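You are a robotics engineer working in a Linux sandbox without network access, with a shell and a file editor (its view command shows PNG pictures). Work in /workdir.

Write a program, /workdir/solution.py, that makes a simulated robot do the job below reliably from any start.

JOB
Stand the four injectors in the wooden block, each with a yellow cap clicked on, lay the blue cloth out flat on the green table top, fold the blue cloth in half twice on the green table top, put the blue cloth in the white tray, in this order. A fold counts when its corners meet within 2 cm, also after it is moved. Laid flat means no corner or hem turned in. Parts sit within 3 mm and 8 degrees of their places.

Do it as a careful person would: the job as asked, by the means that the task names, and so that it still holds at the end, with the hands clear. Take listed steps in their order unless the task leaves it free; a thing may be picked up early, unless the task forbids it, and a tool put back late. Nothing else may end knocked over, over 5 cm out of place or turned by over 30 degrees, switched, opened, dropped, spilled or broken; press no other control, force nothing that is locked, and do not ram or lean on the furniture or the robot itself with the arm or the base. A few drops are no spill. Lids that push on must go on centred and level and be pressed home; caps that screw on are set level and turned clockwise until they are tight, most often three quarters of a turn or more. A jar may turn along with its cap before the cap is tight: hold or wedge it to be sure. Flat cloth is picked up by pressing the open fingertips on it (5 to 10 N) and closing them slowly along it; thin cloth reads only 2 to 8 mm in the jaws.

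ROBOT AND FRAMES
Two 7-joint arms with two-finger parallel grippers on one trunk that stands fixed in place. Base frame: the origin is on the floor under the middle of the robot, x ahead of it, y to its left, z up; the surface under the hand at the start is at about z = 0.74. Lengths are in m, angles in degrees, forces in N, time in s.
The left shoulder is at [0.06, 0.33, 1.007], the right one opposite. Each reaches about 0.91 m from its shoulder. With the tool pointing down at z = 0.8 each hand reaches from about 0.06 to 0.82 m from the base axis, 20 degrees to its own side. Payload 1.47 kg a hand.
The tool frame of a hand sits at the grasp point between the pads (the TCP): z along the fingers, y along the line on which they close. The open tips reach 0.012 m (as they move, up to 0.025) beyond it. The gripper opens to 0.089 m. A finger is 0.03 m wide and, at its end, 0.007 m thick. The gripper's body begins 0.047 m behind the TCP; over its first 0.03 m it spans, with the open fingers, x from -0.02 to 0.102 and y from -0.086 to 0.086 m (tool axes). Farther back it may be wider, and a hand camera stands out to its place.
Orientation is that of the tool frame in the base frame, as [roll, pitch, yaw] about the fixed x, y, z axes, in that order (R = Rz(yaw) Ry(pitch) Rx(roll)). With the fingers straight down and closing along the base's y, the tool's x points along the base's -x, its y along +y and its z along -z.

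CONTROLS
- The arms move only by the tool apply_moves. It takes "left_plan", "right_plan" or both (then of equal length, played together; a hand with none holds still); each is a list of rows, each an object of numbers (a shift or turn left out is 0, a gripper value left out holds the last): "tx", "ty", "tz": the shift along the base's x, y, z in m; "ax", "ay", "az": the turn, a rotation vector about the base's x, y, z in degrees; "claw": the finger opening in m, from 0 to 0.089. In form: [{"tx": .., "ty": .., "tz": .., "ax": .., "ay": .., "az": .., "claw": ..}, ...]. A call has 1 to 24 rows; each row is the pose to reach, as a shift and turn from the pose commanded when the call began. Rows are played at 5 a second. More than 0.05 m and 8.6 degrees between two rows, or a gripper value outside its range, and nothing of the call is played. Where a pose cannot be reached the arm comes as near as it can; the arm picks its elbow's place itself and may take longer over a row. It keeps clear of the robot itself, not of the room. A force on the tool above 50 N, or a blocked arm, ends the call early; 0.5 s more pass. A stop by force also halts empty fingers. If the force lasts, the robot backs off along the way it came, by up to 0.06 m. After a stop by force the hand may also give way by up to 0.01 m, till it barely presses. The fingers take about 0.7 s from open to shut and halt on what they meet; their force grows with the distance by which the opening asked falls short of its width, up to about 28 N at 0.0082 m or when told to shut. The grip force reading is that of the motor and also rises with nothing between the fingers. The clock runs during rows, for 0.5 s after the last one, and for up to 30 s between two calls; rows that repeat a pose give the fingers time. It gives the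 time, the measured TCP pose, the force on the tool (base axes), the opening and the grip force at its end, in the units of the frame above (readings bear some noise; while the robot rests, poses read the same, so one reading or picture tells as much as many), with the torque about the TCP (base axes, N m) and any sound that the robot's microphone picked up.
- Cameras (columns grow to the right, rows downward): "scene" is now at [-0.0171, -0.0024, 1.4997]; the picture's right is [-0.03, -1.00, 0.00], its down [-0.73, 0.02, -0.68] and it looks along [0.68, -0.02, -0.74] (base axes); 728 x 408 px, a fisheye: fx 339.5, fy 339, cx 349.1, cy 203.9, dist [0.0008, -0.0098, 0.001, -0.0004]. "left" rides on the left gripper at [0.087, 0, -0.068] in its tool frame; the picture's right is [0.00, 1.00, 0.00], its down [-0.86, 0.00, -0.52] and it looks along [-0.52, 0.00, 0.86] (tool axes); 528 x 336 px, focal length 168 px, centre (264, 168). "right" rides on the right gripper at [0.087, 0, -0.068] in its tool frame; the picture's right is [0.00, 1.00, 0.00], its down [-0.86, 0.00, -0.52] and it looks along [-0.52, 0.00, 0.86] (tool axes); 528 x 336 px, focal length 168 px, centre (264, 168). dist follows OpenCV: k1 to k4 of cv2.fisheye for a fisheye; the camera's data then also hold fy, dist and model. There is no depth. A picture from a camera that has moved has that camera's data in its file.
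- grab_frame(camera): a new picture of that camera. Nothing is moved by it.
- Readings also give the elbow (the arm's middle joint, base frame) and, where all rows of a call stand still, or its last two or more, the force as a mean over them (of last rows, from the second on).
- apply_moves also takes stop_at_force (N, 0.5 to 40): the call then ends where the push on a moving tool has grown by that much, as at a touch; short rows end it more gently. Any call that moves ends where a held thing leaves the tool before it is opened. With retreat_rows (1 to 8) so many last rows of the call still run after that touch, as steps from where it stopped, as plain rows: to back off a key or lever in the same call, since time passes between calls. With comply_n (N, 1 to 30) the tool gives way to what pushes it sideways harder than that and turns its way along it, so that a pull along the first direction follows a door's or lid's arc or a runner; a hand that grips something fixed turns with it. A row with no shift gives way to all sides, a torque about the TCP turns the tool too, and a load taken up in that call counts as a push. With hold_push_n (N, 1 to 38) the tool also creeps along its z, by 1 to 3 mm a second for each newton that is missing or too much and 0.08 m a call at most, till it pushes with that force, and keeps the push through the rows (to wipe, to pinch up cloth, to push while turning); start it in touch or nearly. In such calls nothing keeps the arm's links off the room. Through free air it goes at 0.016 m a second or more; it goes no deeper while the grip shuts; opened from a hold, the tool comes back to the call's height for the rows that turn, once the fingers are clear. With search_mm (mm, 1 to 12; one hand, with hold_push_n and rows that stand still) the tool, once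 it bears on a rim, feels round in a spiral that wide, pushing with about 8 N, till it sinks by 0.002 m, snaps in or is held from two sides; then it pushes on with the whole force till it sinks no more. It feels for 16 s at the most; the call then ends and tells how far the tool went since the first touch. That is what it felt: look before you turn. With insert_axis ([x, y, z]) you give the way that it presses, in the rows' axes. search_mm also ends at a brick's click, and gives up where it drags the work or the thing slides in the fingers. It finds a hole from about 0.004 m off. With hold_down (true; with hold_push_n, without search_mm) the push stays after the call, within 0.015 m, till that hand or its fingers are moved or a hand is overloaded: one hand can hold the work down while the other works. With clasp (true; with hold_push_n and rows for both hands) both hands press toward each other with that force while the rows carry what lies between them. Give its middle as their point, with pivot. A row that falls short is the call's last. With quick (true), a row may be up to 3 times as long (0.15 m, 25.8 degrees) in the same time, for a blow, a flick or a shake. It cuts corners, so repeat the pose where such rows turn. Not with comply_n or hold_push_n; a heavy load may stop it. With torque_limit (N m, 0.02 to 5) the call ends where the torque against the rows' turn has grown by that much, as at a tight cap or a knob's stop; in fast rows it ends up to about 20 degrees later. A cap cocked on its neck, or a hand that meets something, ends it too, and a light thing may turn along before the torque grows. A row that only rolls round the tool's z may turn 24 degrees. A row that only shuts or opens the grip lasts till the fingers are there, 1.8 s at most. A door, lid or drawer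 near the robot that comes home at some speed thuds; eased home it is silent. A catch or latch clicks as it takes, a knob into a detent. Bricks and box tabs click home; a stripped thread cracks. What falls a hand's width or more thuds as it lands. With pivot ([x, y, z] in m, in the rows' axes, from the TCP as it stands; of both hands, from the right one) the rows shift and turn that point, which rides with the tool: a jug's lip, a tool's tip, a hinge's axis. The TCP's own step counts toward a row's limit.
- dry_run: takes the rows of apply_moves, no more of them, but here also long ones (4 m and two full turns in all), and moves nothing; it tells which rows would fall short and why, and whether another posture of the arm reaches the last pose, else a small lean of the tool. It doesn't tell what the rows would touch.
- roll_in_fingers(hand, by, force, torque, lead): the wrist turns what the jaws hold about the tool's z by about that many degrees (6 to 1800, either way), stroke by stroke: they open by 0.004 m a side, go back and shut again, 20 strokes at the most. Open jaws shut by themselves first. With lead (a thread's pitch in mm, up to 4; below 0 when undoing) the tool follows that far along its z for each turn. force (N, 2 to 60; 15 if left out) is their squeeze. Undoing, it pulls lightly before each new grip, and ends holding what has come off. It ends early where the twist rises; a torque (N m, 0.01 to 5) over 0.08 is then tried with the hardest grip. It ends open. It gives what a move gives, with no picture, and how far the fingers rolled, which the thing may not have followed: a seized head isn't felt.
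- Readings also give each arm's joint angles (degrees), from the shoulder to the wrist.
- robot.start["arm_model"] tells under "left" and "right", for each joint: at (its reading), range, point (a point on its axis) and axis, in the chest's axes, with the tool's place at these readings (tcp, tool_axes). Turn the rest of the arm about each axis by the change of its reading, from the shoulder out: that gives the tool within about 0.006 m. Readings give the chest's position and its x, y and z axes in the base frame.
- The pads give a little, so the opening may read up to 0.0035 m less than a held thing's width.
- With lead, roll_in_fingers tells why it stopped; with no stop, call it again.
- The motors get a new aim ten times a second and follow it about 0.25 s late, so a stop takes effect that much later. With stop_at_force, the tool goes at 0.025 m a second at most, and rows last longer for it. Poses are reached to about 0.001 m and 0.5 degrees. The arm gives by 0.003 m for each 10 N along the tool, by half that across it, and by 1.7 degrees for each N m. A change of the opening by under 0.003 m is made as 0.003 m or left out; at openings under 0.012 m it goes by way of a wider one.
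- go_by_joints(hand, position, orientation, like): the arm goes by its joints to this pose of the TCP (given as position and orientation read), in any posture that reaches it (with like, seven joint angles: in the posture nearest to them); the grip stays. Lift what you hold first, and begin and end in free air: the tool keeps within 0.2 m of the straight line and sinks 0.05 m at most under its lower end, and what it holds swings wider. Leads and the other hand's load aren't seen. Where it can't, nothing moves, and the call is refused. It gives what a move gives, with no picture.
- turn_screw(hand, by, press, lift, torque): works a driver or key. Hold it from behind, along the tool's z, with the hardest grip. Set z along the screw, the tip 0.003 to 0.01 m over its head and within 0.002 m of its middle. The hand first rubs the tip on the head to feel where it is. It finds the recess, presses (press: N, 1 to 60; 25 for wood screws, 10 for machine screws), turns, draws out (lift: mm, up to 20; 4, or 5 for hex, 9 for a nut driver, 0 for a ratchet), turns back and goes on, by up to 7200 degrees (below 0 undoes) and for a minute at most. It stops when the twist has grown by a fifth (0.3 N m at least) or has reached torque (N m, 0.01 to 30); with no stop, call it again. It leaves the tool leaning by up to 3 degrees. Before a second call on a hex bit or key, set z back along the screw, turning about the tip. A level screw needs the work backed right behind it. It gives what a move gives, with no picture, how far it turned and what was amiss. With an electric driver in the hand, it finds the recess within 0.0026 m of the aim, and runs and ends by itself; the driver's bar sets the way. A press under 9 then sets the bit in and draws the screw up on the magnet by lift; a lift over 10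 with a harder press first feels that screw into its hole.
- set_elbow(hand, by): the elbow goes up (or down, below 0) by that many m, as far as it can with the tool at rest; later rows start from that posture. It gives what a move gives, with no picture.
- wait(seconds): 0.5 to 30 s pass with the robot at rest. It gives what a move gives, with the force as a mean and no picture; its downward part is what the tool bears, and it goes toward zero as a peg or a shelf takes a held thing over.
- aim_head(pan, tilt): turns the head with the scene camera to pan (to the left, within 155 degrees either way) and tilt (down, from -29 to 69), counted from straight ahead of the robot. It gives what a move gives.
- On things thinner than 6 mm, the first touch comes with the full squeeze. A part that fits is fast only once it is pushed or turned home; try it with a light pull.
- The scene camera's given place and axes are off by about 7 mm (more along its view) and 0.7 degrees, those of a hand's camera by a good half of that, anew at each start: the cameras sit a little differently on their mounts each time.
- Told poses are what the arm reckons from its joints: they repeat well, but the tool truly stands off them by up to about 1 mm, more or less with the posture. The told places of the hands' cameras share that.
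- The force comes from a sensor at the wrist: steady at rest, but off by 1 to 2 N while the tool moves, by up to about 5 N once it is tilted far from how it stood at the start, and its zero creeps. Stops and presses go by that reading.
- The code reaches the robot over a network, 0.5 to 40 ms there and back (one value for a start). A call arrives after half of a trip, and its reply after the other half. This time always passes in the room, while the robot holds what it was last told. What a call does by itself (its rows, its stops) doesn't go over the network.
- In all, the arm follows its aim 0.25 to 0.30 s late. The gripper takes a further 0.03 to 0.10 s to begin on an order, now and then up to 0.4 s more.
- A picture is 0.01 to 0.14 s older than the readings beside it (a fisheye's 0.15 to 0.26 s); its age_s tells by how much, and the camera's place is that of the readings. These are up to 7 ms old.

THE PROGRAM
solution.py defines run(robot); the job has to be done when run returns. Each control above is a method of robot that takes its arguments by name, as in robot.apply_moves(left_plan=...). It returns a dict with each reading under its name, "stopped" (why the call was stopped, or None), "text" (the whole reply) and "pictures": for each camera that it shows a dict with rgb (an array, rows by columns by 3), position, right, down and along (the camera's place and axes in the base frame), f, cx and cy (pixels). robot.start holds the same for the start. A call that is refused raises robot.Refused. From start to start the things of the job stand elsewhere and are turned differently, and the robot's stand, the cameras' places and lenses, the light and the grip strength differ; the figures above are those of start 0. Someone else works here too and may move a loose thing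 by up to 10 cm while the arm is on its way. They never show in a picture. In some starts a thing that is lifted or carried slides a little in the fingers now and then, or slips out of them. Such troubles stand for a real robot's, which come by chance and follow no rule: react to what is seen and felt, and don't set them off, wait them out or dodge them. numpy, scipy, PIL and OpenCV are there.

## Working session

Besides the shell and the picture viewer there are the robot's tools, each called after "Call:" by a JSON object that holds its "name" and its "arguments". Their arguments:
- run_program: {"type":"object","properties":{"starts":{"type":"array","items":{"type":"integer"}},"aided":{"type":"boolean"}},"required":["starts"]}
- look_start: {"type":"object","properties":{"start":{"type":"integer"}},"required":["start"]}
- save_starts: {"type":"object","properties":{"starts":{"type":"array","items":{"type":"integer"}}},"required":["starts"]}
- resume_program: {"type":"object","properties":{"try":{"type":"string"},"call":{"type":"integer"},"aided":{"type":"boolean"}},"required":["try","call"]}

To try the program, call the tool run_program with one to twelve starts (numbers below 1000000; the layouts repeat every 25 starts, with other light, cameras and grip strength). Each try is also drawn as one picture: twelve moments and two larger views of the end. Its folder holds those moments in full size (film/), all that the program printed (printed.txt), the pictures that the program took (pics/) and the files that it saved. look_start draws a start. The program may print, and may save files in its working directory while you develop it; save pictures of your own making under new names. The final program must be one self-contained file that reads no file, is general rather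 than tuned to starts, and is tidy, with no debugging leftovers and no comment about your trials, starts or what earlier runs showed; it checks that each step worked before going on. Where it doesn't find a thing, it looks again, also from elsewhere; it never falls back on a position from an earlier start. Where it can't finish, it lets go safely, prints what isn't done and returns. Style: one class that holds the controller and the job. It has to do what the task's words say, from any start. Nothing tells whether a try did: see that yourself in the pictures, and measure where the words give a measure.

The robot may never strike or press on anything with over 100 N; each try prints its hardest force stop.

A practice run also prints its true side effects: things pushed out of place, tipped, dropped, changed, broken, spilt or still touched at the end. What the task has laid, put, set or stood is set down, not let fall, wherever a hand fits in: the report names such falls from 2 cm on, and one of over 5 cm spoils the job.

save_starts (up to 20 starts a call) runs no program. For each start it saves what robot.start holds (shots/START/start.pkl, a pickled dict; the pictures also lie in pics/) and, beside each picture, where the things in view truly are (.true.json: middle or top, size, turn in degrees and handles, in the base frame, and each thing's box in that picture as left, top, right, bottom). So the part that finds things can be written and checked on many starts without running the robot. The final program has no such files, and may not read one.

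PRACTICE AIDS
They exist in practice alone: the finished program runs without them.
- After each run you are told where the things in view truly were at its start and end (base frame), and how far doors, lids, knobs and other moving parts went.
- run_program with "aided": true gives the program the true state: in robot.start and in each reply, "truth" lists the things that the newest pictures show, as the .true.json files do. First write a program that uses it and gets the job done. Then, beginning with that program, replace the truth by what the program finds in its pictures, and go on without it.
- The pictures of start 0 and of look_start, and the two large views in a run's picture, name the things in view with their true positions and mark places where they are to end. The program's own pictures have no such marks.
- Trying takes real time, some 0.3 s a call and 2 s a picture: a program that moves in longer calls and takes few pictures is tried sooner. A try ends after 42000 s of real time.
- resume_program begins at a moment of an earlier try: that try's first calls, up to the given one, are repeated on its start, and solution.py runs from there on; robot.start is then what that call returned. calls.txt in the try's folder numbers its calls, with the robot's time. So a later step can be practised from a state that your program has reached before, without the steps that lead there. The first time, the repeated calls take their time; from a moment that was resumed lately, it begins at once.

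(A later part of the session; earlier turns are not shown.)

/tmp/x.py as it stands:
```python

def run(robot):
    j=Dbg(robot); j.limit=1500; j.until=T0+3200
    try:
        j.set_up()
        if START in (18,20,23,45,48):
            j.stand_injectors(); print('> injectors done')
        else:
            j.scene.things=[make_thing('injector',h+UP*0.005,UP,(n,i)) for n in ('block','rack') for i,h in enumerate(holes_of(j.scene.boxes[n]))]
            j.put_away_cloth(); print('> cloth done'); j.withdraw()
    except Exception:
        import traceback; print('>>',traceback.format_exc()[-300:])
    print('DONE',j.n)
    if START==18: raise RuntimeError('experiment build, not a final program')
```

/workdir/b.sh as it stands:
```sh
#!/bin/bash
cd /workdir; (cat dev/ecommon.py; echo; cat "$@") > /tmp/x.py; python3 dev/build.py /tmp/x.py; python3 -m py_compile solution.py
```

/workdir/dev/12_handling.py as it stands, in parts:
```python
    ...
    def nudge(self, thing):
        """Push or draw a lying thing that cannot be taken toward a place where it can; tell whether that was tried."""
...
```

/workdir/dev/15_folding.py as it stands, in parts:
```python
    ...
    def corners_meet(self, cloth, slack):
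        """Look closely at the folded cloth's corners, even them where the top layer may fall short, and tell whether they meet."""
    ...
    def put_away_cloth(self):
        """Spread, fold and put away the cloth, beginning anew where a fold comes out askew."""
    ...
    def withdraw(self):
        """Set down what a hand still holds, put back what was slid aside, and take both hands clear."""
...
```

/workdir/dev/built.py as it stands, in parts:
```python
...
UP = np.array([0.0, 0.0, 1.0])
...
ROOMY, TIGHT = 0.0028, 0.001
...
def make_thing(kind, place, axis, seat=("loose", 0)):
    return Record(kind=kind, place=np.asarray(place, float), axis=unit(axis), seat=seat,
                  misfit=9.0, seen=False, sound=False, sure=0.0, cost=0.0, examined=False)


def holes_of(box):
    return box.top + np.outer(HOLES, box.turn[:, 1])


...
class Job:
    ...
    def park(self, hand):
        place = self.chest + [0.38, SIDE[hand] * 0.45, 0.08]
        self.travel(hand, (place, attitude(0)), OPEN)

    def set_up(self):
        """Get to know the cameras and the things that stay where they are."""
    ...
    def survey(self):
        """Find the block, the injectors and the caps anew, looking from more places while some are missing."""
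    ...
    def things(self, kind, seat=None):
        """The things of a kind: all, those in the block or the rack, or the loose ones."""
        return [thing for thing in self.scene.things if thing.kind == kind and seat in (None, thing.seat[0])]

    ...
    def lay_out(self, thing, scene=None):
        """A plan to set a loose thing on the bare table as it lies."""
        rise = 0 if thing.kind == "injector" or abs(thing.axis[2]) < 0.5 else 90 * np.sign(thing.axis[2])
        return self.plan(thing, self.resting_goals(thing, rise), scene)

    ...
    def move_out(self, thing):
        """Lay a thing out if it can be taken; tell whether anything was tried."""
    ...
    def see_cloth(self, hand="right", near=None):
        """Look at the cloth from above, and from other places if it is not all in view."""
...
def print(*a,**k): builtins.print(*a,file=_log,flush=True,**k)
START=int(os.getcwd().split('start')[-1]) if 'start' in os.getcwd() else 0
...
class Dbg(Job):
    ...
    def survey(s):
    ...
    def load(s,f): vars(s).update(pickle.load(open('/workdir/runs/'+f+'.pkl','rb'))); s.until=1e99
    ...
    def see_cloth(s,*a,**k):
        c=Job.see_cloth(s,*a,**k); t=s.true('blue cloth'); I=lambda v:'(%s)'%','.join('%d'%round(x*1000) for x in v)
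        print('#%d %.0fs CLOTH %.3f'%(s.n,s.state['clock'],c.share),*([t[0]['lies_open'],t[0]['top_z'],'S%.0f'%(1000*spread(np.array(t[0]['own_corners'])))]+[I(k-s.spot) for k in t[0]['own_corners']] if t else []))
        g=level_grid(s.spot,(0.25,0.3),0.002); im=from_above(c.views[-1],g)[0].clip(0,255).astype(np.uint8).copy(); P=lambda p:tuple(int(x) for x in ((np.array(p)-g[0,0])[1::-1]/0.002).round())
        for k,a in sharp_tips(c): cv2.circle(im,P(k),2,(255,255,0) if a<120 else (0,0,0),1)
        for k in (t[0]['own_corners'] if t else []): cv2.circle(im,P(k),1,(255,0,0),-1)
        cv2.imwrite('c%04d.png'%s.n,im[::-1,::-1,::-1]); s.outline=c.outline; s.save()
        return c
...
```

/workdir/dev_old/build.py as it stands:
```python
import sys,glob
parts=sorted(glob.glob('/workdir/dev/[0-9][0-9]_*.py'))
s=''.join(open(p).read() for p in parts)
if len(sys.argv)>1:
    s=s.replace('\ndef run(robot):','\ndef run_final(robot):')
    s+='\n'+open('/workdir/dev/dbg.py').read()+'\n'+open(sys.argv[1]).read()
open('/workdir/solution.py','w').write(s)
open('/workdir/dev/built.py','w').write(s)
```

```bash
cd /workdir && cat dev/13_injectors.py | sed -n 1,400p | grep -n "def " ; grep -n "def nudge" -A32 dev/*.py | grep -v "^dev/e" | cut -d: -f3- | cut -c1-200 | head -120; grep -n "def next_step" -A45 dev/13_injectors.py; cat dev/ecommon.py; ls runs | grep ^160
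```

```text
3:    def in_the_open(self, thing):
6:    def examine(self, thing):
26:    def lay_out(self, thing, scene=None):
31:    def turn_up(self, cap):
40:    def can_wait(self, thing):
49:    def next_hole(self):
55:    def move_out(self, thing):
67:    def give_up_hold(self, plan):
81:        def possible(option):
88:    def insert(self, thing):
103:    def sink(self, seat):
119:    def put_on(self, cap):
149:    def press(self, top, seat):
163:    def make_room(self, thing):
188:    def slide_back(self):
195:    def next_step(self):
225:    def injectors_done(self):
229:    def stand_injectors(self):
    def nudge_path(self, thing, step):

dev/12_handling.py-143-        room, skin, ahead = obstacles(self.scene, thing), skin_of(thing), np.copysign(1, step[0])
dev/12_handling.py-144-        needed = min(clearance(room, skin), 0) - 0.002





dev/12_handling.py-150-        longest = []


dev/12_handling.py-153-                poses = (self.reaching(start + shift, local, bearing(step * ahead), roll) for shift in shifts)

dev/12_handling.py-155-                longest = max(longest, list(path), key=len)
dev/12_handling.py-156-        return longest
dev/12_handling.py-157-
    def nudge(self, thing):
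dev/12_handling.py-159-        """Push or draw a lying thing that cannot be taken toward a place where it can; tell whether that was tried."""

dev/12_handling.py-161-            return False

dev/12_handling.py-163-        turns = range(0, 360, 5) if thing.kind == "cap" else bearing(thing.axis) + np.array([0, 4, -4, 180, 184, 176])


dev/12_handling.py-166-            path = self.nudge_path(thing, step)

dev/12_handling.py-168-                moved = make_thing(thing.kind, thing.place + step * count, thing.axis)
dev/12_handling.py-169-                cost = 20 * max(apart(moved.place, self.chest), 0.78) + 0.06 * count + 5 * (clearance(room, moved.place + ring) < 0.004).mean()



dev/12_handling.py-173-            return False
dev/12_handling.py-174-

dev/12_handling.py-176-            plan = self.lay_out(option[1], scene)
dev/12_handling.py-177-            return 0.3 * option[0] + (plan.cost if plan else 10)
dev/12_handling.py-178-
10], key=prospect)[2]
, 2], path[-1][1][:, 2], len(options))
dev/12_handling.py-181-        self.failed.append((thing.place, axes))


dev/12_handling.py-184-                self.creep(place - UP * 0.004, 3, 0.003)





dev/12_handling.py-190-        return True
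--
    def nudge_path(self, thing, by):

dev/built.py-1494-        room, skin, way = obstacles(self.scene, thing), skin_of(thing), unit(by)


dev/built.py-1497-            return np.inf, None




dev/built.py-1502-        attitudes = [attitude(bearing(way * np.copysign(1, way[0])), pitch) for pitch in range(0, -45, -4)]

dev/built.py-1504-            axes = next((axes for axes in attitudes if strain(self.posture("left", spot - axes @ edge, axes)) < 1), None)

dev/built.py-1506-                return np.inf, None
dev/built.py-1507-            path.append((spot - axes @ edge, axes))
dev/built.py-1508-        asides = np.outer((0, 0.002, -0.002, 0.0045, -0.0045, 0.007, -0.007), np.cross(UP, way))

dev/built.py-1510-        costs = np.where(gaps > -0.001, 100 * np.linalg.norm(asides, axis=1) - 300 * np.minimum(gaps, 0.002), np.inf)
dev/built.py-1511-        return costs.min(), [(place + asides[np.argmin(costs)], axes) for place, axes in path]
dev/built.py-1512-
    def nudge(self, thing):
dev/built.py-1514-        """Push or draw a lying thing that cannot be taken toward a place where it can; tell whether that was tried."""

dev/built.py-1516-            return False

dev/built.py-1518-        turns = range(0, 360, 5) if thing.kind == "cap" else bearing(thing.axis) + np.array([0, 4, -4, 180, 184, 176])

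dev/built.py-1520-            moved = make_thing(thing.kind, thing.place + heading(turn) * length, thing.axis)
dev/built.py-1521-            cost, path = self.nudge_path(thing, moved.place - thing.place)

dev/built.py-1523-                ring = moved.place + np.array([heading(angle) * 0.03 for angle in range(0, 360, 15)])

dev/built.py-1525-                options.append((cost + 20 * max(apart(moved.place, self.chest), 0.78) + 4 * length - 5 * openness, moved, path))

dev/built.py-1527-            return False
dev/built.py-1528-

dev/built.py-1530-            plan = self.lay_out(option[1], scene)
dev/built.py-1531-            return 0.3 * option[0] + (plan.cost if plan else 10)
dev/built.py-1532-
10], key=prospect)[2]
, 2], path[-1][1][:, 2], len(options))
dev/built.py-1535-        self.failed.append((thing.place, axes))


dev/built.py-1538-                self.creep(place - UP * 0.004, 3, 0.003)




dev/built.py-1543-            self.shift("left", UP * 0.05, step=0.015)
dev/built.py-1544-        return True
dev/built.py-1545-
--
195:    def next_step(self):
196-        """Do the next thing that brings the injectors and caps nearer their places; tell whether there was one."""
197-        caps, injectors = (sorted(self.things(kind, "loose"), key=self.failures) for kind in ("cap", "injector"))
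198-        standing = [thing for thing in injectors if thing.axis[2] > 0.9]
199-        lying = [thing for thing in injectors if thing.axis[2] <= 0.9]
200-        urgent = [thing for thing in lying + caps if not self.can_wait(thing)]
201-        if any(self.make_room(thing) or self.nudge(thing) for thing in injectors + caps if self.failures(thing) % 4 == 3):
202-            return True
203-        if len(urgent) == 1 and urgent[0].kind == "injector" and self.insert(urgent[0]):
204-            return True
205-        for self.least_room in (ROOMY, TIGHT):
206-            if any(map(self.move_out, urgent)) or any(map(self.insert, standing + self.things("injector", "rack"))):
207-                return True
208-            if any(map(self.make_room, urgent + standing)) or any(map(self.move_out, standing)):
209-                return True
210-        if any(map(self.nudge, urgent)) or not urgent + standing and len(self.scene.things) == 8 and self.slide_back():
211-            return True
212-        for self.least_room in (ROOMY, TIGHT):
213-            if any(map(self.insert, lying)) or any(map(self.move_out, lying)) or any(map(self.make_room, lying)):
214-                return True
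215-        for cap in self.things("cap", "block"):
216-            if cap.seat not in self.clicked:
217-                self.heard = ""
218-                self.press(cap.place + UP * 0.007, cap.seat)
219-                return True
220-        for self.least_room in (ROOMY, TIGHT):
221-            if len(self.things("injector", "block")) == 4 and (any(map(self.put_on, caps)) or any(map(self.make_room, caps))):
222-                return True
223-        return any(self.nudge(thing) for thing in lying + caps if self.lay_out(thing) is None)
224-
225-    def injectors_done(self):
226-        return (len(self.things("injector", "block")) == 4 and not self.slid
227-                and sum(cap.seat in self.clicked for cap in self.things("cap", "block")) == 4)
228-
229-    def stand_injectors(self):
230-        idle = 0
231-        for _ in range(60):
232-            self.survey()
233-            if self.injectors_done():
234-                return
235-            idle = 0 if self.next_step() else idle + 1
236-            if idle == 3:
237-                break
238-        raise Trouble("not all four injectors stand in the block with their caps clicked on")
239-
160_start15
160_start17
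160_start18
160_start20
160_start22
160_start23
160_start326
160_start329
160_start333
160_start338
160_start45
160_start48
```

```bash
cd /workdir && sed -n 128,192p dev/12_handling.py; cat dev/ecommon.py; cat dev/build.py; tail -30 runs/160_start20/log.txt | cut -c1-200
```

```text
        spot, goals = self.free_spot(thing), []
        drops = (0.0003,) if thing.kind == "injector" else (0.0003, 0.003)
        for turn, drop in product(range(0, 360, 30) if abs(rise) < 90 else [0], drops):
            axis = heading(self.azimuth("left", spot) + turn) * np.cos(np.radians(rise)) + UP * np.sin(np.radians(rise))
            goals.append(make_thing(thing.kind, at(spot, self.scene.table + depth_below(thing.kind, axis[2]) + drop), axis))
            goals[-1].cost = 100 * drop + (0.6 * abs(abs(wrap(turn)) - 90) / 90 if abs(rise) < 45 else 0)
        return goals

    def reaching(self, spot, local, yaw, roll):
        """The left hand's pose with a point of the tool at a spot, pitched no more than the reach demands, or None."""
        poses = ((spot - axes @ local, axes) for axes in (attitude(yaw, pitch, roll) for pitch in range(0, -45, -5)))
        return next((pose for pose in poses if strain(self.posture("left", *pose)) < 1), None)

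    def nudge_path(self, thing, step):
        """The poses, a step apart, for the shut fingertips to move a thing as far as it goes: behind a cap, on top of an injector."""
        room, skin, ahead = obstacles(self.scene, thing), skin_of(thing), np.copysign(1, step[0])
        needed = min(clearance(room, skin), 0) - 0.002
        shifts = list(takewhile(lambda shift: clearance(room, skin + shift) > needed, np.outer(range(9), step)))
        if thing.kind == "cap":
            start, local, rolls = at(thing.place - unit(step) * 0.025, skin[:, 2].min() + 0.0065), [0.015 * ahead, 0, TIP], (0, 20, -20, 33, -33)
        else:
            start, local, rolls = at(thing.place + thing.axis * 0.014, skin[:, 2].max()), [0, 0, TIP], (0, 8, -8)
        longest = []
        for roll in rolls:
            if len(shifts) > max(len(longest), 3):
                poses = (self.reaching(start + shift, local, bearing(step * ahead), roll) for shift in shifts)
                path = takewhile(lambda pose: pose and clearance(room, placed(gripper_points(0.0), [pose]))[0] > 0, poses)
                longest = max(longest, list(path), key=len)
        return longest

    def nudge(self, thing):
        """Push or draw a lying thing that cannot be taken toward a place where it can; tell whether that was tried."""
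        if thing.kind == "injector" and abs(thing.axis[2]) > 0.3:
            return False
        scene, options = Record(**{**vars(self.scene), "things": [other for other in self.scene.things if other is not thing]}), []
        turns = range(0, 360, 5) if thing.kind == "cap" else bearing(thing.axis) + np.array([0, 4, -4, 180, 184, 176])
        ring, room = np.array([heading(angle) * 0.03 for angle in range(0, 360, 15)])[:, None], obstacles(scene)
        for step in (heading(turn) * 0.015 for turn in turns):
            path = self.nudge_path(thing, step)
            for count in range(3, len(path)):
                moved = make_thing(thing.kind, thing.place + step * count, thing.axis)
                cost = 20 * max(apart(moved.place, self.chest), 0.78) + 0.06 * count + 5 * (clearance(room, moved.place + ring) < 0.004).mean()
                if inside_by(scene.edges, moved.place) > 0.06:
                    options.append((cost, moved, path[:count + 1]))
        if not options:
            return False

        def prospect(option):
            plan = self.lay_out(option[1], scene)
            return 0.3 * option[0] + (plan.cost if plan else 10)

        (place, axes), *path = min(sorted(options, key=lambda option: option[0])[:10], key=prospect)[2]
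        if DEBUG: print('  nudge', thing.kind, thing.place, place, path[-1][0] - place, axes[:, 2], path[-1][1][:, 2], len(options))
        self.failed.append((thing.place, axes))
        if self.travel("left", (place - 0.04 * axes[:, 2] * [0, 1, 1], axes), 0.0):
            if thing.kind == "injector":
                self.creep(place - UP * 0.004, 3, 0.003)
                self.follow({"left": [(spot + self.position("left") - place, axes) for spot, axes in path]}, step=0.006, hold_push_n=6, stop_at_force=15)
            elif self.creep(place, 4, 0.003) < 0.005:
                self.follow({"left": path}, step=0.006, stop_at_force=8)
            if DEBUG: print('   nudged', self.position("left") - place, self.force("left"), self.state["stopped"])
            self.shift("left", -0.05 * self.axes("left")[:, 2] * [0, 1, 1], step=0.015)
        return True

    def slide(self, name, by):
import sys,glob,re
parts=sorted(glob.glob('/workdir/dev/[0-9][0-9]_*.py'))
s=''.join(open(p).read() for p in parts)
if len(sys.argv)>1:
    s=s.replace('\ndef run(robot):','\ndef run_final(robot):')
    s+='\n'+open('/workdir/dev/dbg.py').read()+'\n'+open(sys.argv[1]).read()
else:
    s=''.join(l for l in s.splitlines(True) if not re.match(r'\s*if DEBUG\b',l))
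open('/workdir/solution.py','w').write(s)
open('/workdir/dev/built.py','w').write(s)
  #530 TEXT heard: snap
  press [ 0.0001 -0.0004 -0.0004] heard: snap
  #531 SHORT left [0.5733 0.3476 0.9363] [0.5693 0.3476 0.9229] [-15.8  10.3  14.6 112.2  -2.8  57.9 -88.8]
#549 S6 blk(-7,0)1m36 ib0cb0ib1cb1ib2ib3 c(238,126,-4)-178 c(-58,-1,7)^
  refit cap [-0.0005 -0.0007  0.    ] [0.0257 0.9997 0.    ] mis 0.06 sure 0.00 True
  refit cap [0.0001 0.0006 0.    ] [-0.0592 -0.9982 -0.    ] mis 0.21 sure 0.00 True
  #561 TAKE c(-59,-1,7) c0.4 (0,10,0) -> (0,10,0) (-7,-23,94)  (0,5,29)
  hover [0. 0. 0.] mis 9.00 False
  cap touch [ 0.0005 -0.0001  0.0086]
  #574 STOP apply_moves stopped in row 3 (left hand): it sank and bears again, or is held from two sides; the commanded pose is now the measured one
  #574 TEXT the left tool went since the first touch: [-0.0014, -0.0002, -0.0085]
  cap search [-0.0011 -0.0001  0.0002] [ 0.5 -0.3  0.3]
  #580 TEXT heard: snap
  press [ 0.0005  0.     -0.0005] heard: snap
  #581 SHORT left [0.5768 0.3008 0.9361] [0.5712 0.3011 0.9108] [ -5.3  11.4   9.  112.6  -2.3  56.3 -84. ]
#599 S6 blk(-7,0)1m35 ib0cb0ib1cb1ib2cb2ib3 c(238,126,-4)-177
  refit cap [-0.0003 -0.0006  0.    ] [0.0346 0.9994 0.    ] mis 0.07 sure 0.00 True
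  refit cap [0.0002 0.0005 0.    ] [-0.0882 -0.9961 -0.    ] mis 0.21 sure 0.03 True
#626 S6 blk(-7,0)1m36 ib0cb0ib1cb1ib2cb2ib3 c(238,126,-4)-178
  refit cap [-0.0003 -0.0008  0.    ] [0.0822 0.9966 0.    ] mis 0.07 sure 0.00 True
#653 S6 blk(-7,0)1m35 ib0cb0ib1cb1ib2cb2ib3 c(238,126,-4)-179
  refit cap [-0.0005 -0.0008  0.    ] [0.0467 0.9989 0.    ] mis 0.07 sure 0.00 True
  refit cap [0.0002 0.0006 0.    ] [-0.0748 -0.9972 -0.    ] mis 0.22 sure 0.02 True
>> stand_injectors(); print('> injectors done')
    ~~~~~~~~~~~~~~~~~^^
  File "solution.py", line 1814, in stand_injectors
    raise Trouble("not all four injectors stand in the block with their caps clicked on")
<run_path>.Trouble: not all four injectors stand in the block with their caps clicked on

DONE 662
```

```bash
cd /workdir && cat dev/dbg.py; head -20 runs/160_start20/log.txt | cut -c1-220; sed -n 1,48p dev/13_injectors.py; cat h.sh
```

```text
import time, pickle, builtins, os
np.set_printoptions(precision=4,suppress=True,linewidth=200,legacy='1.25')
_log=open('log.txt','w')
def print(*a,**k): builtins.print(*a,file=_log,flush=True,**k)
START=int(os.getcwd().split('start')[-1]) if 'start' in os.getcwd() else 0
DEBUG=1; T0=time.time()
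class Dbg(Job):
    truth=None; until=1e99; n=0; limit=900; dumps=0
    def call(s,name,**k):
        s.n+=1
        if s.n>s.limit or time.time()>s.until: raise RuntimeError('call limit')
        o=Job.call(s,name,**k)
        if o.get('truth'):
            s.truth=o['truth']
            for t in s.truth: s.seen[t['name'],tuple(t.get('centre',()))]=t
        if o.get('stopped') and not k.get('stop_at_force'): print('  #%d STOP'%s.n,name,o['stopped'])
        for line in o['text'].split('\n'):
            if line.strip() and line!='taken' and not line.startswith(('stopped in','left_','right_','clock','chest','head pan','left joints','right joints','truth','stops so far','hardest press')): print('  #%d TEXT'%s.n,line[:300])
        return o
    def follow(s,paths,**k):
        ok=Job.follow(s,paths,**k)
        if not ok and not s.state.get('stopped') and max(np.linalg.norm(s.position(h)-(p[-1][0] if isinstance(p[-1],tuple) else p[-1])) for h,p in paths.items())>0.012:
            for h in paths: print('  #%d SHORT'%s.n,h,paths[h][-1][0],s.position(h),s.joints(h))
        return ok
    def true(s,n): return [t for t in (s.truth or s.robot.start.get('truth') or []) if t['name']==n]
    def survey(s):
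        Job.survey(s); sc=s.scene; b=sc.boxes['board'].top
        T=[t for t in s.seen.values()] if s.truth else []
        I=lambda v:'(%s)'%','.join('%d'%round(x) for x in v)
        out=[]
        for t in sc.things:
            if t.seat[0]=='loose':
                e=''
                c=[x for x in T if t.kind in x['name'] and 'board' not in x['name']]
                if c:
                    x=min(c,key=lambda x:np.linalg.norm(t.place-x['centre'])); d=np.linalg.norm(t.place-x['centre'])
                    if 0.03>d>0.0045: e+='!err%d'%(d*1000)
                    if abs(np.degrees(np.arccos(np.clip(t.axis[2],-1,1)))-x['tilt'])>12 and d<0.03: e+='!tilt%d'%x['tilt']
                out.append(t.kind[0]+I((t.place-b)*1000)+('^' if t.axis[2]>.9 else 'v' if t.axis[2]<-.9 else '%d'%bearing(t.axis))+e)
        print('#%d S%d blk%s%.0fm%.0f'%(s.n,len(sc.views),I((sc.boxes['block'].top-b)[:2]*1000),sc.boxes['block'].yaw,100*getattr(sc.boxes['block'],'match',0)),''.join(t.kind[0]+t.seat[0][0]+str(t.seat[1]) for t in sc.things if t.seat[0]!='loose'),*out)
        if s.dumps<getattr(s,'maxdumps',0) or len(sc.things)!=8 and s.dumps<3:
            s.dumps+=1; pickle.dump(dict(pics=[v.picture for v in sc.views],mount=s.mounts['left'],gain=s.gains['left'],truth=T,boxes=sc.boxes,edges=sc.edges,area=sc.area,heaps=sc.heaps,things=sc.things),open('survey%d.pkl'%s.n,'wb'))
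        s.seen={}; s.save()
    def save(s):
        sc=Record(**{k:v for k,v in vars(s.scene).items() if k!='views'})
        pickle.dump(dict({k:v for k,v in vars(s).items() if k not in ('robot','state','scene','seen','truth','n','limit','cloth')},scene=sc),open('st%d.pkl'%s.n,'wb'))
    def load(s,f): vars(s).update(pickle.load(open('/workdir/runs/'+f+'.pkl','rb'))); s.until=1e99
    def take(s,p):
        A=lambda m:'(%d,%d,%d)'%tuple(Rotation.from_matrix(m@DOWN).as_euler('ZYX',degrees=True).round()); I=lambda v:'(%s)'%','.join('%d'%round(x*1000) for x in v); b=s.scene.boxes['board'].top
        print('  #%d TAKE'%s.n,p.thing.kind[0]+I(p.thing.place-b),'c%.1f'%p.cost,A(p.axes),'->',A(p.axes_there),I(p.goal.place-b),'E'*p.hold.endwise,I([p.hold.along,p.hold.local[0],p.hold.opening]))
        return Job.take(s,p)
    def put_away_cloth(s):
        print('#%d INJ DONE %.0fs cpu %.0f real %.0f'%(s.n,s.state['clock'],time.process_time(),time.time()-T0)); Job.put_away_cloth(s)
    seen={}
    def pic(s,c): return s.call('grab_frame',camera=c)['pictures'][c]
    def see_cloth(s,*a,**k):
        c=Job.see_cloth(s,*a,**k); t=s.true('blue cloth'); I=lambda v:'(%s)'%','.join('%d'%round(x*1000) for x in v)
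        print('#%d %.0fs CLOTH %.3f'%(s.n,s.state['clock'],c.share),*([t[0]['lies_open'],t[0]['top_z'],'S%.0f'%(1000*spread(np.array(t[0]['own_corners'])))]+[I(k-s.spot) for k in t[0]['own_corners']] if t else []))
        g=level_grid(s.spot,(0.25,0.3),0.002); im=from_above(c.views[-1],g)[0].clip(0,255).astype(np.uint8).copy(); P=lambda p:tuple(int(x) for x in ((np.array(p)-g[0,0])[1::-1]/0.002).round())
        for k,a in sharp_tips(c): cv2.circle(im,P(k),2,(255,255,0) if a<120 else (0,0,0),1)
        for k in (t[0]['own_corners'] if t else []): cv2.circle(im,P(k),1,(255,0,0),-1)
        cv2.imwrite('c%04d.png'%s.n,im[::-1,::-1,::-1]); s.outline=c.outline; s.save()
        return c
    def cl(s,tag='',cam='scene'):
        s.pic(cam)
        for c in s.true('blue cloth'):
            print('#%d %.0f %s'%(s.n,s.state['clock'],tag),*['(%s)'%','.join('%d'%round(x*1000) for x in k-s.spot) for k in c['own_corners']],'w',s.width('left'),s.width('right'))
            return np.array(c['own_corners'])
def spread(k): return max(np.linalg.norm(a-b) for a in k for b in k)
def polar(j,tag,out,hand='right'):
    j.pic(hand); K=np.array(j.true('blue cloth')[0]['own_corners']); R=K-K.mean(0)
    print('#%d %s S%.0f lat'%(j.n,tag,spread(K)*1000),*(R@np.cross(UP,out)*1000).round().astype(int),'rad',*(R@out*1000).round().astype(int),'z',*((K[:,2]-.74)*1000).round().astype(int),'at',*((K.mean(0)-j.spot)[:2]*1000).round().astype(int)); return K
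def closeup(j,tip,out,hand='right',name=None):
    v=j.watch(hand,at(tip,tip[2]+0.12),tip+lattice((-.04,.04),(-.04,.04),[0]),attitude(bearing(-out),-15))
    g=tip+(level_grid(np.zeros(3),0.06,0.0005))@spin([0,0,np.radians(bearing(-out))]).T-out*0.02
    im=from_above(v,g)[0]; cv2.imwrite('k%04d.png'%j.n,np.clip(im*(130/np.percentile(im,70)),0,255).astype(np.uint8)[::-1,::-1,::-1])
  #23 TEXT right hand out of reach, approached as far as the arm can: row 1
  #27 TEXT right hand out of reach, approached as far as the arm can: row 1
cal right [ 0.0004 -0.0032  0.0012  0.0027 -0.0003 -0.0026]
  #47 TEXT left hand out of reach, approached as far as the arm can: row 1
cal left [ 0.001  -0.0002 -0.0055  0.0096  0.0007 -0.0009]
  #57 TEXT left hand out of reach, approached as far as the arm can: row 1
  #61 TEXT left hand out of reach, approached as far as the arm can: row 1
#77 S6 blk(-7,0)-0m53 ir2 i(101,-106,35)^ i(109,114,0)0 i(-90,-44,12)103 c(281,119,-4)159 c(62,29,7)^ c(-66,94,7)^ c(-58,-1,7)^
  refit cap [-0.0007  0.0004 -0.0015] [0. 0. 1.] mis 0.18 sure 0.40 True
  #86 TAKE i(103,-106,34) c0.1 (-70,3,2) -> (0,0,0) (-7,69,52)  (19,0,39)
  hover [-0.0019  0.0195  0.    ] mis 3.99 False
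#108 S6 blk(-7,0)-0m54 ir2 i(101,-106,35)^ i(109,114,0)0 i(-90,-44,12)103 c(281,119,-4)164 c(-67,94,7)^ c(61,29,8)171!tilt0 c(-58,-1,7)^
  #114 TEXT left hand out of reach, approached as far as the arm can: row 1
  refit cap [-0.0009  0.      0.    ] [-0.8176  0.5758  0.    ] mis 0.18 sure 0.00 True
  refit cap [-0.0003  0.0004  0.    ] [ 0.8102 -0.5862 -0.    ] mis 0.18 sure 0.00 True
  refit cap [ 0.0001 -0.0008  0.    ] [-0.7915  0.6112  0.    ] mis 0.23 sure 0.01 True
  #131 TAKE i(102,-107,33) c0.2 (105,-2,-1) -> (0,0,0) (-7,69,52)  (19,0,39)
  sink 0.02611147660940394 [ 1.  -0.2 -2.3] 0.0221
  sink -0.0001885233905960515 [ 1.  -0.1 -2. ] 0.0221
#163 S6 blk(-9,1)1m49 ib0ir2 i(109,114,0)0 i(-90,-44,12)103 c(282,119,-4)-178 c(-67,94,7)^ c(61,29,7)^ c(-58,-1,7)^
    # ------------------------------------------------------------------ injectors and caps

    def in_the_open(self, thing):
        return min(box_distance(box, thing.place) for box in self.scene.boxes.values()) > 0.055

    def examine(self, thing):
        """Look closely at a loose thing: an injector from two sides, a cap from above and, if it lies on its side, from both ends."""
        if thing.examined:
            return True
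        if thing.kind == "injector":
            aside = unit(thing.axis * [1, 1, 0]) * 0.07
            if thing.axis[2] > 0.8:
                prop = min((self.scene.boxes[name] for name in ("block", "rack", "basket")), key=lambda box: box_distance(box, thing.place))
                aside = prop.turn[:, np.argmin((np.abs((thing.place - prop.top) @ prop.turn) - prop.half)[:2])] * 0.1
            return self.look_closer(thing, [UP * 0.14 + aside, UP * 0.14 - aside])
        views = [self.watch("left", thing.place + UP * 0.11, thing.place + lattice((-0.02, 0.02), (-0.02, 0.02), [0]))]
        if not self.refit(thing, views):
            return False
        for end in (1, -1):
            if abs(thing.axis[2]) < 0.5 and thing.sure < 0.25:
                ends = unit(thing.axis * np.sign(thing.axis @ (thing.place - self.chest))) * end
                views.append(self.watch("left", thing.place + UP * 0.11 + ends * 0.09, thing.place + lattice((-0.02, 0.02), (-0.02, 0.02), [0])))
                self.refit(thing, views)
        return True

    def lay_out(self, thing, scene=None):
        """A plan to set a loose thing on the bare table as it lies."""
        rise = 0 if thing.kind == "injector" or abs(thing.axis[2]) < 0.5 else 90 * np.sign(thing.axis[2])
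        return self.plan(thing, self.resting_goals(thing, rise), scene)

    def turn_up(self, cap):
        """A plan to set a cap down so far turned that it tips from its top onto its side, or from there onto its rim."""
        if cap.kind != "cap" or cap.axis[2] > 0.5 or cap.sure < 0.15 and not self.in_the_open(cap):
            return None
        for goal in self.tipped:
            if cap.sure < 0.25 and apart(goal.place, cap.place) < 0.03 and goal.axis @ cap.axis < 0:
                cap.axis = -cap.axis
        return self.plan(cap, self.resting_goals(cap, 70 if cap.axis[2] > -0.5 else -20))

    def can_wait(self, thing):
        """Whether a thing can still be taken where it lies when the block is full and all is back in its place."""
        scene = self.scene
        boxes = {name: make_box(box.top - self.slid.get(name, 0), box.yaw, 2 * box.half) for name, box in scene.boxes.items()}
        things = [other for other in scene.things if other.seat[0] == "loose"]
        things += [make_thing("injector", hole + UP * 0.005, UP) for hole in holes_of(boxes["block"])]
        self.least_room = ROOMY
        return self.in_the_open(thing) or self.lay_out(thing, Record(**{**vars(scene), "boxes": boxes, "things": things})) is not None

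#!/bin/bash
python3 - "$@" <<'PY'
import sys,glob,re,numpy as np
for r in sys.argv[1:]:
  for d in sorted(glob.glob('/workdir/runs/%s*'%r)):
    out=[]; last=''
    for l in open(d+'/log.txt'):
        l=l.strip()
        if 'CLOTH' in l:
            K=np.array([eval(x) for x in re.findall(r'\([-\d,]+\)',l)]); last=l.split()[0]
            if len(K)==4:
                K=K[np.argsort(K[:,2],kind='stable')]; last+=' '+re.search(r'S\d+',l)[0]; det=''.join('(%d,%d)'%tuple(k[:2]-K[0,:2]) for k in K[1:])
            else: det=''
        elif l.startswith('mis1'):
            K=K[np.argsort(K[:,1])]; out.append('\n  %s m1 %.0f/%.0f'%(last.split()[0],float(l.split()[1])*1e3,max(np.linalg.norm((K[0]-K[1])[:2]),np.linalg.norm((K[2]-K[3])[:2]))))
        elif ' close ' in l: out.append('['+l.split('close ')[1]+']')
        elif l.startswith('> '): out.append(l[2:40])
        elif l.startswith('mis2'): out.append('%s%s m2 %.0f'%(last.split()[-1],det,float(l.split()[1])*1e3))
        elif ' loop ' in l: out.append(re.sub(r'\.(?=[ \]])','',re.sub(' +',' ',l.split('loop 0')[-1]).replace('op ','').replace('asym ','a').replace('rest ','r')))
        elif l.startswith('tray') and float(l.split()[5])>-0.1: out.append('| TRAY sp%.0f %s%s m %.0f'%(float(l.split()[2])*1e3,last.split()[-1],det,float(l.split()[7])*1e3))
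        elif ' pinch ' in l and out and ('m2' in out[-1] or 'TRAY' in out[-1]) and "'right'" not in l: out.append('w'+l.split()[-1][:-2])
        elif re.search('DONE|Error|Trouble|Done|Stopped',l): out.append(l[:40])
    print(d.split('start')[-1],*out)
PY
```

```bash
cd /workdir && cat > dev/e61.py <<'E'
def run(robot):
    j=Dbg(robot); j.limit=1500; j.until=T0+1260
    try:
        j.set_up()
        if START in (20,45,70):
            for _ in range(5):
                j.survey()
                far=max(j.things('cap','loose'),key=lambda t:t.place[0]+t.place[1])
                j.least_room=TIGHT
                can=j.lay_out(far) is not None
                print('> far',far.place,can)
                if can and j.move_out(far): print('> moved out'); j.survey(); break
                print('> nudge',j.nudge(far))
        else:
            j.scene.things=[make_thing('injector',h+UP*0.005,UP,(n,i)) for n in ('block','rack') for i,h in enumerate(holes_of(j.scene.boxes[n]))]
            j.put_away_cloth(); print('> cloth done'); j.withdraw()
    except Exception:
        import traceback; print('>>',traceback.format_exc()[-300:])
    print('DONE',j.n)
    if START==20: raise RuntimeError('experiment build, not a final program')
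E
./b.sh dev/e61.py && ./h.sh 160_start3 160_start17 160_start22 160_start15
```

```text
326 #52 INJ DONE 82s cpu 4 real 61 
  #160 m1 4/6  86.6 w 3.9 a3.9 r192 S25(-3,-10)(5,-14)(14,-19) m2 12 [n9 s0 a20 wr0.24 fl1] 
  #503 m1 8/4  84.8 w 3.6 a2.6 r204 S61(-46,-11)(-53,28)(-54,28) m2 19 if s.n>s.limit or time.time()>s.until: r RuntimeError: call limit DONE 815
329 #53 INJ DONE 84s cpu 4 real 65 
  #403 m1 5/2  85.6 w 3.6 a2.3 r198 S34(1,-13)(4,-19)(22,-26) m2 11 [n12 s0 a32 wr0.17 fl0] 
  #774 m1 6/3  71.6 w 3.6 a-8.8 r198 if s.n>s.limit or time.time()>s.until: r RuntimeError: call limit DONE 855
333 #55 INJ DONE 84s cpu 4 real 65 
  #334 m1 5/8  87.4 w 3.6 a-5.7 r190 
  #593 m1 5/5  89.0 w 4.7 a0.9 r206 S18(-4,-1)(-1,-17)(3,-12) m2 12 [n15 s9 a13 wr0.30 fl1] if s.n>s.limit or time.time()>s.until: r RuntimeError: call limit DONE 854
338 #54 INJ DONE 82s cpu 4 real 61 
  #398 m1 7/3  89.0 w 3.5 a3.2 r198 S16(-4,-10)(-1,-16)(2,-9) m2 8 [n0 s9 a9 wr0.13 fl1] | TRAY sp15 S13(2,13)(1,0)(5,0) m 11 [n0 s14 a0 wr0.04 fl1] S5(0,1)(5,-1)(3,3) m2 12 [n0 s9 a0 wr0.05 fl1] cloth done DONE 514
17 #52 INJ DONE 82s cpu 4 real 61 
  #226 m1 6/3  82.5 w 6.0 a-1.6 r204 S14(-5,-11)(-5,-13)(2,-11) m2 6 [n12 s9 a9 wr0.26 fl1] | TRAY sp24 S11(-3,5)(-2,4)(1,8) m 11 [n0 s0 a0 wr0.08 fl1] cloth done DONE 316
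22 #53 INJ DONE 84s cpu 4 real 64 
  #212 m1 18/4  89.0 w 3.2 a-3.9 r200 S33(26,-14)(-3,-2)(-2,2) m2 9 [n0 s0 a0 wr0.28 fl1] | TRAY sp30 S31(26,10)(-2,-1)(-3,0) m 16 [n0 s0 a0 wr0.26 fl1] cloth done DONE 302
15 #56 INJ DONE 86s cpu 4 real 66 
  #503 m1 7/1  87.7 w 4.4 a-7.3 r193 if s.n>s.limit or time.time()>s.until: r RuntimeError: call limit DONE 886
```

```bash
cd /workdir && ls runs/160_start326 | grep -E "^st" | tr '\n' ' '; grep -n -E "mis2|close|CLOTH" runs/160_start326/log.txt | sed -n 1,14p | cut -c1-160; sed -n 236,252p runs/160_start326/calls.txt | cut -c1-140; grep -n "def __init__" -A22 dev/10_motion.py; grep -l "load(" dev/e*.py | tail -3
```

```text
st113.pkl st127.pkl st141.pkl st160.pkl st202.pkl st214.pkl st230.pkl st246.pkl st262.pkl st278.pkl st294.pkl st310.pkl st326.pkl st353.pkl st368.pkl st382.pkl st396.pkl st411.pkl st427.pkl st441.pkl st455.pkl st469.pkl st483.pkl st503.pkl st545.pkl st553.pkl st569.pkl st585.pkl st601.pkl st617.pkl st633.pkl st649.pkl st683.pkl st699.pkl st716.pkl st73.pkl st732.pkl st748.pkl st764.pkl st781.pkl st796.pkl st87.pkl 7:#73 112s CLOTH 0.293 0.29 0.798 S196 (29,-232,1) (-11,-342,1) (-147,-318,1) (-159,-224,1)
10:#87 152s CLOTH 0.850 0.82 0.784 S413 (186,67,1) (61,-212,2) (-132,-197,12) (-118,108,1)
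16:#113 210s CLOTH 0.966 0.94 0.753 S435 (163,-145,10) (-148,-133,4) (-128,178,9) (167,155,1)
19:#127 244s CLOTH 0.989 0.96 0.755 S441 (160,-153,6) (-148,-135,3) (-152,159,10) (159,159,1)
22:#141 278s CLOTH 1.032 0.98 0.75 S447 (158,-158,6) (-158,-155,3) (-150,157,10) (162,157,1)
25:#160 330s CLOTH 0.528 0.52 0.753 S316 (-126,-157,1) (-125,-156,6) (-121,155,13) (-126,159,4)
29:#202 414s CLOTH 0.274 0.28 0.76 S25 (-125,-9,9) (-116,-14,10) (-130,5,1) (-133,-5,2)
30:  mis2 0.0120
34:  #207 close n9 s0 a20 wr0.24 fl1
35:#214 439s CLOTH 0.274 0.28 0.76 S25 (-125,-9,9) (-116,-14,10) (-130,5,1) (-133,-5,2)
38:#230 479s CLOTH 0.431 0.42 0.777 S317 (9,-37,1) (30,-222,1) (82,-44,12) (-33,89,6)
41:#246 523s CLOTH 0.547 0.53 0.775 S328 (19,-32,1) (107,-195,1) (34,-38,10) (-102,58,1)
44:#262 565s CLOTH 0.542 0.53 0.773 S275 (17,48,1) (47,-129,1) (7,16,1) (-59,125,1)
47:#278 605s CLOTH 0.592 0.57 0.774 S299 (18,38,1) (68,-160,1) (12,1,8) (-67,107,2)
236 498.1 s apply_moves
237 501.9 s apply_moves
238 503.6 s apply_moves
239 508.8 s apply_moves
240 514.2 s apply_moves
241 518.5 s apply_moves
242 519.5 s wait
243 519.5 s grab_frame
244 522.2 s apply_moves
245 523.2 s wait
246 523.3 s grab_frame
247 527.0 s apply_moves
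248 528.9 s apply_moves
249 533.5 s apply_moves
250 538.6 s apply_moves
251 540.4 s apply_moves
252 541.6 s apply_moves
5:    def __init__(self, robot):
6-        self.robot = robot
7-        self.state = robot.start
8-        self.models = {hand: Record(**{key: np.array(value, float) for key, value in robot.start["arm_model"][hand].items()})
9-                       for hand in HANDS}
10-        self.chest = np.array(robot.start["chest position"], float)
11-        self.mounts = {hand: np.zeros(6) for hand in HANDS}
12-        self.gains = {hand: np.ones(3, np.float32) for hand in HANDS}
13-        self.scene = Record(table=0.74, boxes={}, things=[], heaps=[], edges=None, area=None)
14-        self.heard = ""
15-        self.least_room = ROOMY
16-        self.failed = []
17-        self.doubted = []
18-        self.tipped = []
19-        self.slid = {}
20-        self.clicked = set()
21-        self.spot = None
22-        self.taken = None
23-        self.facing = {}
24-        self.steps_done = 0
25-
26-    # ------------------------------------------------------------------ readings
27-
dev/e54.py
dev/e56.py
dev/e58.py
```

```bash
cd /workdir && sed -n 200,208p runs/160_start326/calls.txt; cat > dev/e61.py <<'E'
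def run(robot):
    j=Dbg(robot); j.limit=1500
    try:
        if robot.start['clock']>10:
            j.load('160_start326/st202'); j.until=time.time()+500
            cloth=j.see_cloth(); j.park('right')
            print('> meet',j.corners_meet(cloth,0.0015)); j.see_cloth('left',cloth.middle)
        else:
            j.until=T0+540
            j.set_up()
            for _ in range(5):
                j.survey()
                far=max(j.things('cap','loose'),key=lambda t:t.place[0]+t.place[1])
                j.least_room=TIGHT
                can=j.lay_out(far) is not None
                print('> far',far.place,can)
                if can and j.move_out(far): print('> moved out'); j.survey(); break
                print('> nudge',j.nudge(far))
    except Exception:
        import traceback; print('>>',traceback.format_exc()[-300:])
    print('DONE',j.n)
    if START==20: raise RuntimeError('experiment build, not a final program')
E
./b.sh dev/e61.py; cat dev/e58.py | head -8
```

```text
200 412.7 s apply_moves
201 413.8 s wait
202 413.8 s grab_frame
203 417.5 s apply_moves
204 422.7 s apply_moves
205 423.8 s set_elbow
206 424.8 s wait
207 424.9 s grab_frame
208 429.9 s apply_moves
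FROM=eval(open('/workdir/q.txt').read())
class E(Dbg):
    def gather(s,hand,spot,across,opening,goal=0.0,pitch=0):
        if goal: return
        return Dbg.gather(s,hand,spot,across,opening,goal,pitch)
def run(robot):
  try:
    j=E(robot); j.load('%s_start%d/st%d'%(FROM[START][0],START,FROM[START][1])); j.scene.views=[]
```

Call:
{"name": "run_program", "arguments": {"starts": [20,45], "aided": true}}

```text
start 20: the program crashed; ended at 249 s after 156 calls; force stops 0; side effects: none; picture: runs/161_start20/film.png
truly, at the start (base frame, m): tested injector middle [0.688, 0.438, 0.752], turned -89.0 degrees; tested injector middle [0.491, 0.281, 0.765], turned -77.0 degrees; tested injector middle [0.67, 0.302, 0.802], turned -90.0 degrees; tested injector middle [0.682, 0.216, 0.785], turned 68.0 degrees; yellow dust cap middle [0.64, 0.354, 0.759], turned -96.0 degrees; yellow dust cap middle [0.513, 0.418, 0.759], turned 103.0 degrees; yellow dust cap middle [0.521, 0.324, 0.759], turned -22.0 degrees; blue cloth middle [0.542, -0.297, 0.76], its own corners [[0.654, -0.28, 0.741], [0.581, -0.359, 0.741], [0.49, -0.297, 0.741], [0.586, -0.234, 0.746]], 26% lying open; green table top top [0.77, 0.14, 0.74], turned -90.0 degrees; cloth tray top [0.877, 0.292, 0.744], turned -95.0 degrees; orange t-shirt middle [0.563, 0.608, 0.783], its own corners (two of the hem, then the upper outer ends) [[0.444, 0.607, 0.749], [0.602, 0.624, 0.745], [0.465, 0.491, 0.756], [0.484, 0.688, 0.749]], the middle of its top edge [0.692, 0.538, 0.746], 14% lying open; laundry tray middle [0.57, 0.6, 0.762], turned -89.0 degrees; red peg middle [0.785, -0.205, 0.746], turned -4.0 degrees
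truly, at the end (base frame, m): tested injector middle [0.688, 0.438, 0.752], turned -89.0 degrees; tested injector middle [0.491, 0.281, 0.765], turned -77.0 degrees; tested injector middle [0.67, 0.302, 0.802], turned -90.0 degrees; tested injector middle [0.682, 0.216, 0.785], turned 68.0 degrees; yellow dust cap middle [0.64, 0.354, 0.759], turned -96.0 degrees; yellow dust cap middle [0.513, 0.418, 0.759], turned 103.0 degrees; yellow dust cap middle [0.757, 0.449, 0.748], turned -92.0 degrees; yellow dust cap middle [0.521, 0.324, 0.759], turned -22.0 degrees; blue cloth middle [0.542, -0.297, 0.76], its own corners [[0.654, -0.28, 0.741], [0.581, -0.359, 0.741], [0.49, -0.297, 0.741], [0.586, -0.234, 0.746]], 26% lying open; green table top top [0.77, 0.14, 0.74], turned -90.0 degrees; cloth tray top [0.877, 0.292, 0.744], turned -95.0 degrees; carrying block middle [0.572, 0.325, 0.777], turned -90.0 degrees; injector board middle [0.58, 0.325, 0.77], turned -90.0 degrees; orange t-shirt middle [0.563, 0.608, 0.783], its own corners (two of the hem, then the upper outer ends) [[0.444, 0.607, 0.749], [0.602, 0.624, 0.745], [0.465, 0.491, 0.756], [0.484, 0.688, 0.749]], the middle of its top edge [0.692, 0.538, 0.746], 14% lying open; laundry tray middle [0.57, 0.6, 0.762], turned -89.0 degrees; white tray middle [0.877, 0.292, 0.751], turned -95.0 degrees
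Traceback (most recent call last):
  File "solution.py", line 2470, in run
    if START==20: raise RuntimeError('experiment build, not a final program')
                  ^^^^^^^^^^^^^^^^^^^^^^^^^^^^^^^^^^^^^^^^^^^^^^^^^^^^^^^^^^^
RuntimeError: experiment build, not a final program

start 45: the program ran to its end; ended at 340 s after 192 calls; force stops 0; side effects: none; picture: runs/161_start45/film.png
truly, at the start (base frame, m): tested injector middle [0.688, 0.438, 0.752], turned -89.0 degrees; tested injector middle [0.491, 0.281, 0.765], turned -77.0 degrees; tested injector middle [0.67, 0.302, 0.802], turned -90.0 degrees; tested injector middle [0.682, 0.216, 0.785], turned 68.0 degrees; yellow dust cap middle [0.64, 0.354, 0.759], turned -96.0 degrees; yellow dust cap middle [0.513, 0.418, 0.759], turned 103.0 degrees; yellow dust cap middle [0.521, 0.324, 0.759], turned -22.0 degrees; blue cloth middle [0.542, -0.297, 0.76], its own corners [[0.654, -0.28, 0.741], [0.581, -0.359, 0.741], [0.49, -0.297, 0.741], [0.586, -0.234, 0.746]], 26% lying open; green table top top [0.77, 0.14, 0.74], turned -90.0 degrees; cloth tray top [0.877, 0.292, 0.744], turned -95.0 degrees; carrying block middle [0.572, 0.325, 0.777], turned -90.0 degrees; injector board middle [0.58, 0.325, 0.77], turned -90.0 degrees
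truly, at the end (base frame, m): tested injector middle [0.688, 0.438, 0.752], turned -89.0 degrees; tested injector middle [0.491, 0.281, 0.765], turned -77.0 degrees; tested injector middle [0.67, 0.302, 0.802], turned -90.0 degrees; tested injector middle [0.682, 0.216, 0.785], turned 68.0 degrees; yellow dust cap middle [0.64, 0.354, 0.759], turned -96.0 degrees; yellow dust cap middle [0.513, 0.418, 0.759], turned 103.0 degrees; yellow dust cap middle [0.521, 0.324, 0.759], turned -22.0 degrees; blue cloth middle [0.542, -0.297, 0.76], its own corners [[0.654, -0.28, 0.741], [0.581, -0.359, 0.741], [0.49, -0.297, 0.741], [0.586, -0.234, 0.746]], 26% lying open; green table top top [0.77, 0.14, 0.74], turned -90.0 degrees; cloth tray top [0.876, 0.29, 0.744], turned -95.0 degrees; carrying block middle [0.572, 0.325, 0.777], turned -90.0 degrees; injector board middle [0.58, 0.325, 0.77], turned -90.0 degrees; orange t-shirt middle [0.563, 0.608, 0.783], its own corners (two of the hem, then the upper outer ends) [[0.444, 0.607, 0.749], [0.602, 0.624, 0.745], [0.465, 0.491, 0.756], [0.484, 0.688, 0.749]], the middle of its top edge [0.692, 0.538, 0.746], 14% lying open; laundry tray middle [0.57, 0.6, 0.762], turned -89.0 degrees; white tray middle [0.876, 0.29, 0.751], turned -95.0 degrees
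```

Call:
{"name": "resume_program", "arguments": {"try": "160_start326", "call": 202, "aided": true}}

```text
start 326: the program ran to its end; ended at 472 s after 38 calls; force stops 0; side effects: none; picture: runs/162_start326/film.png
truly, at the start (base frame, m): tested injector middle [0.57, 0.344, 0.802], turned -90.0 degrees; tested injector middle [0.57, 0.298, 0.802], turned -90.0 degrees; tested injector middle [0.57, 0.252, 0.802], turned -90.0 degrees; tested injector middle [0.57, 0.206, 0.802], turned -90.0 degrees; yellow dust cap middle [0.528, 0.278, 0.759], turned -95.0 degrees; yellow dust cap middle [0.524, 0.373, 0.759], turned 161.0 degrees; yellow dust cap middle [0.529, 0.33, 0.759], turned 143.0 degrees; yellow dust cap middle [0.407, 0.355, 0.759], turned 63.0 degrees; blue cloth middle [0.413, -0.366, 0.757], its own corners [[0.519, -0.292, 0.741], [0.479, -0.402, 0.741], [0.343, -0.378, 0.741], [0.331, -0.284, 0.741]], 29% lying open; green table top top [0.67, 0.09, 0.74], turned -90.0 degrees; cloth tray top [0.74, 0.275, 0.744], turned -90.0 degrees; carrying block middle [0.472, 0.275, 0.777], turned -90.0 degrees; injector board middle [0.48, 0.275, 0.77], turned -90.0 degrees; red peg middle [0.685, -0.255, 0.746], turned -4.0 degrees; orange t-shirt middle [0.463, 0.555, 0.783], its own corners (two of the hem, then the upper outer ends) [[0.344, 0.555, 0.749], [0.502, 0.571, 0.745], [0.364, 0.44, 0.756], [0.385, 0.636, 0.749]], the middle of its top edge [0.591, 0.484, 0.746], 14% lying open; yellow peg middle [0.685, -0.305, 0.746], turned 5.0 degrees
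truly, at the end (base frame, m): tested injector middle [0.57, 0.344, 0.802], turned -90.0 degrees; tested injector middle [0.57, 0.298, 0.802], turned -90.0 degrees; tested injector middle [0.57, 0.252, 0.802], turned -90.0 degrees; tested injector middle [0.57, 0.206, 0.802], turned -90.0 degrees; yellow dust cap middle [0.528, 0.278, 0.759], turned -95.0 degrees; yellow dust cap middle [0.524, 0.373, 0.759], turned 161.0 degrees; yellow dust cap middle [0.529, 0.33, 0.759], turned 143.0 degrees; yellow dust cap middle [0.407, 0.355, 0.759], turned 63.0 degrees; blue cloth middle [0.462, -0.053, 0.743], its own corners [[0.358, -0.058, 0.743], [0.361, -0.056, 0.747], [0.358, -0.051, 0.741], [0.355, -0.059, 0.741]], 27% lying open; green table top top [0.67, 0.09, 0.74], turned -90.0 degrees; cloth tray top [0.74, 0.275, 0.744], turned -90.0 degrees; red peg middle [0.685, -0.255, 0.746], turned -4.0 degrees; yellow peg middle [0.685, -0.305, 0.746], turned 5.0 degrees
```

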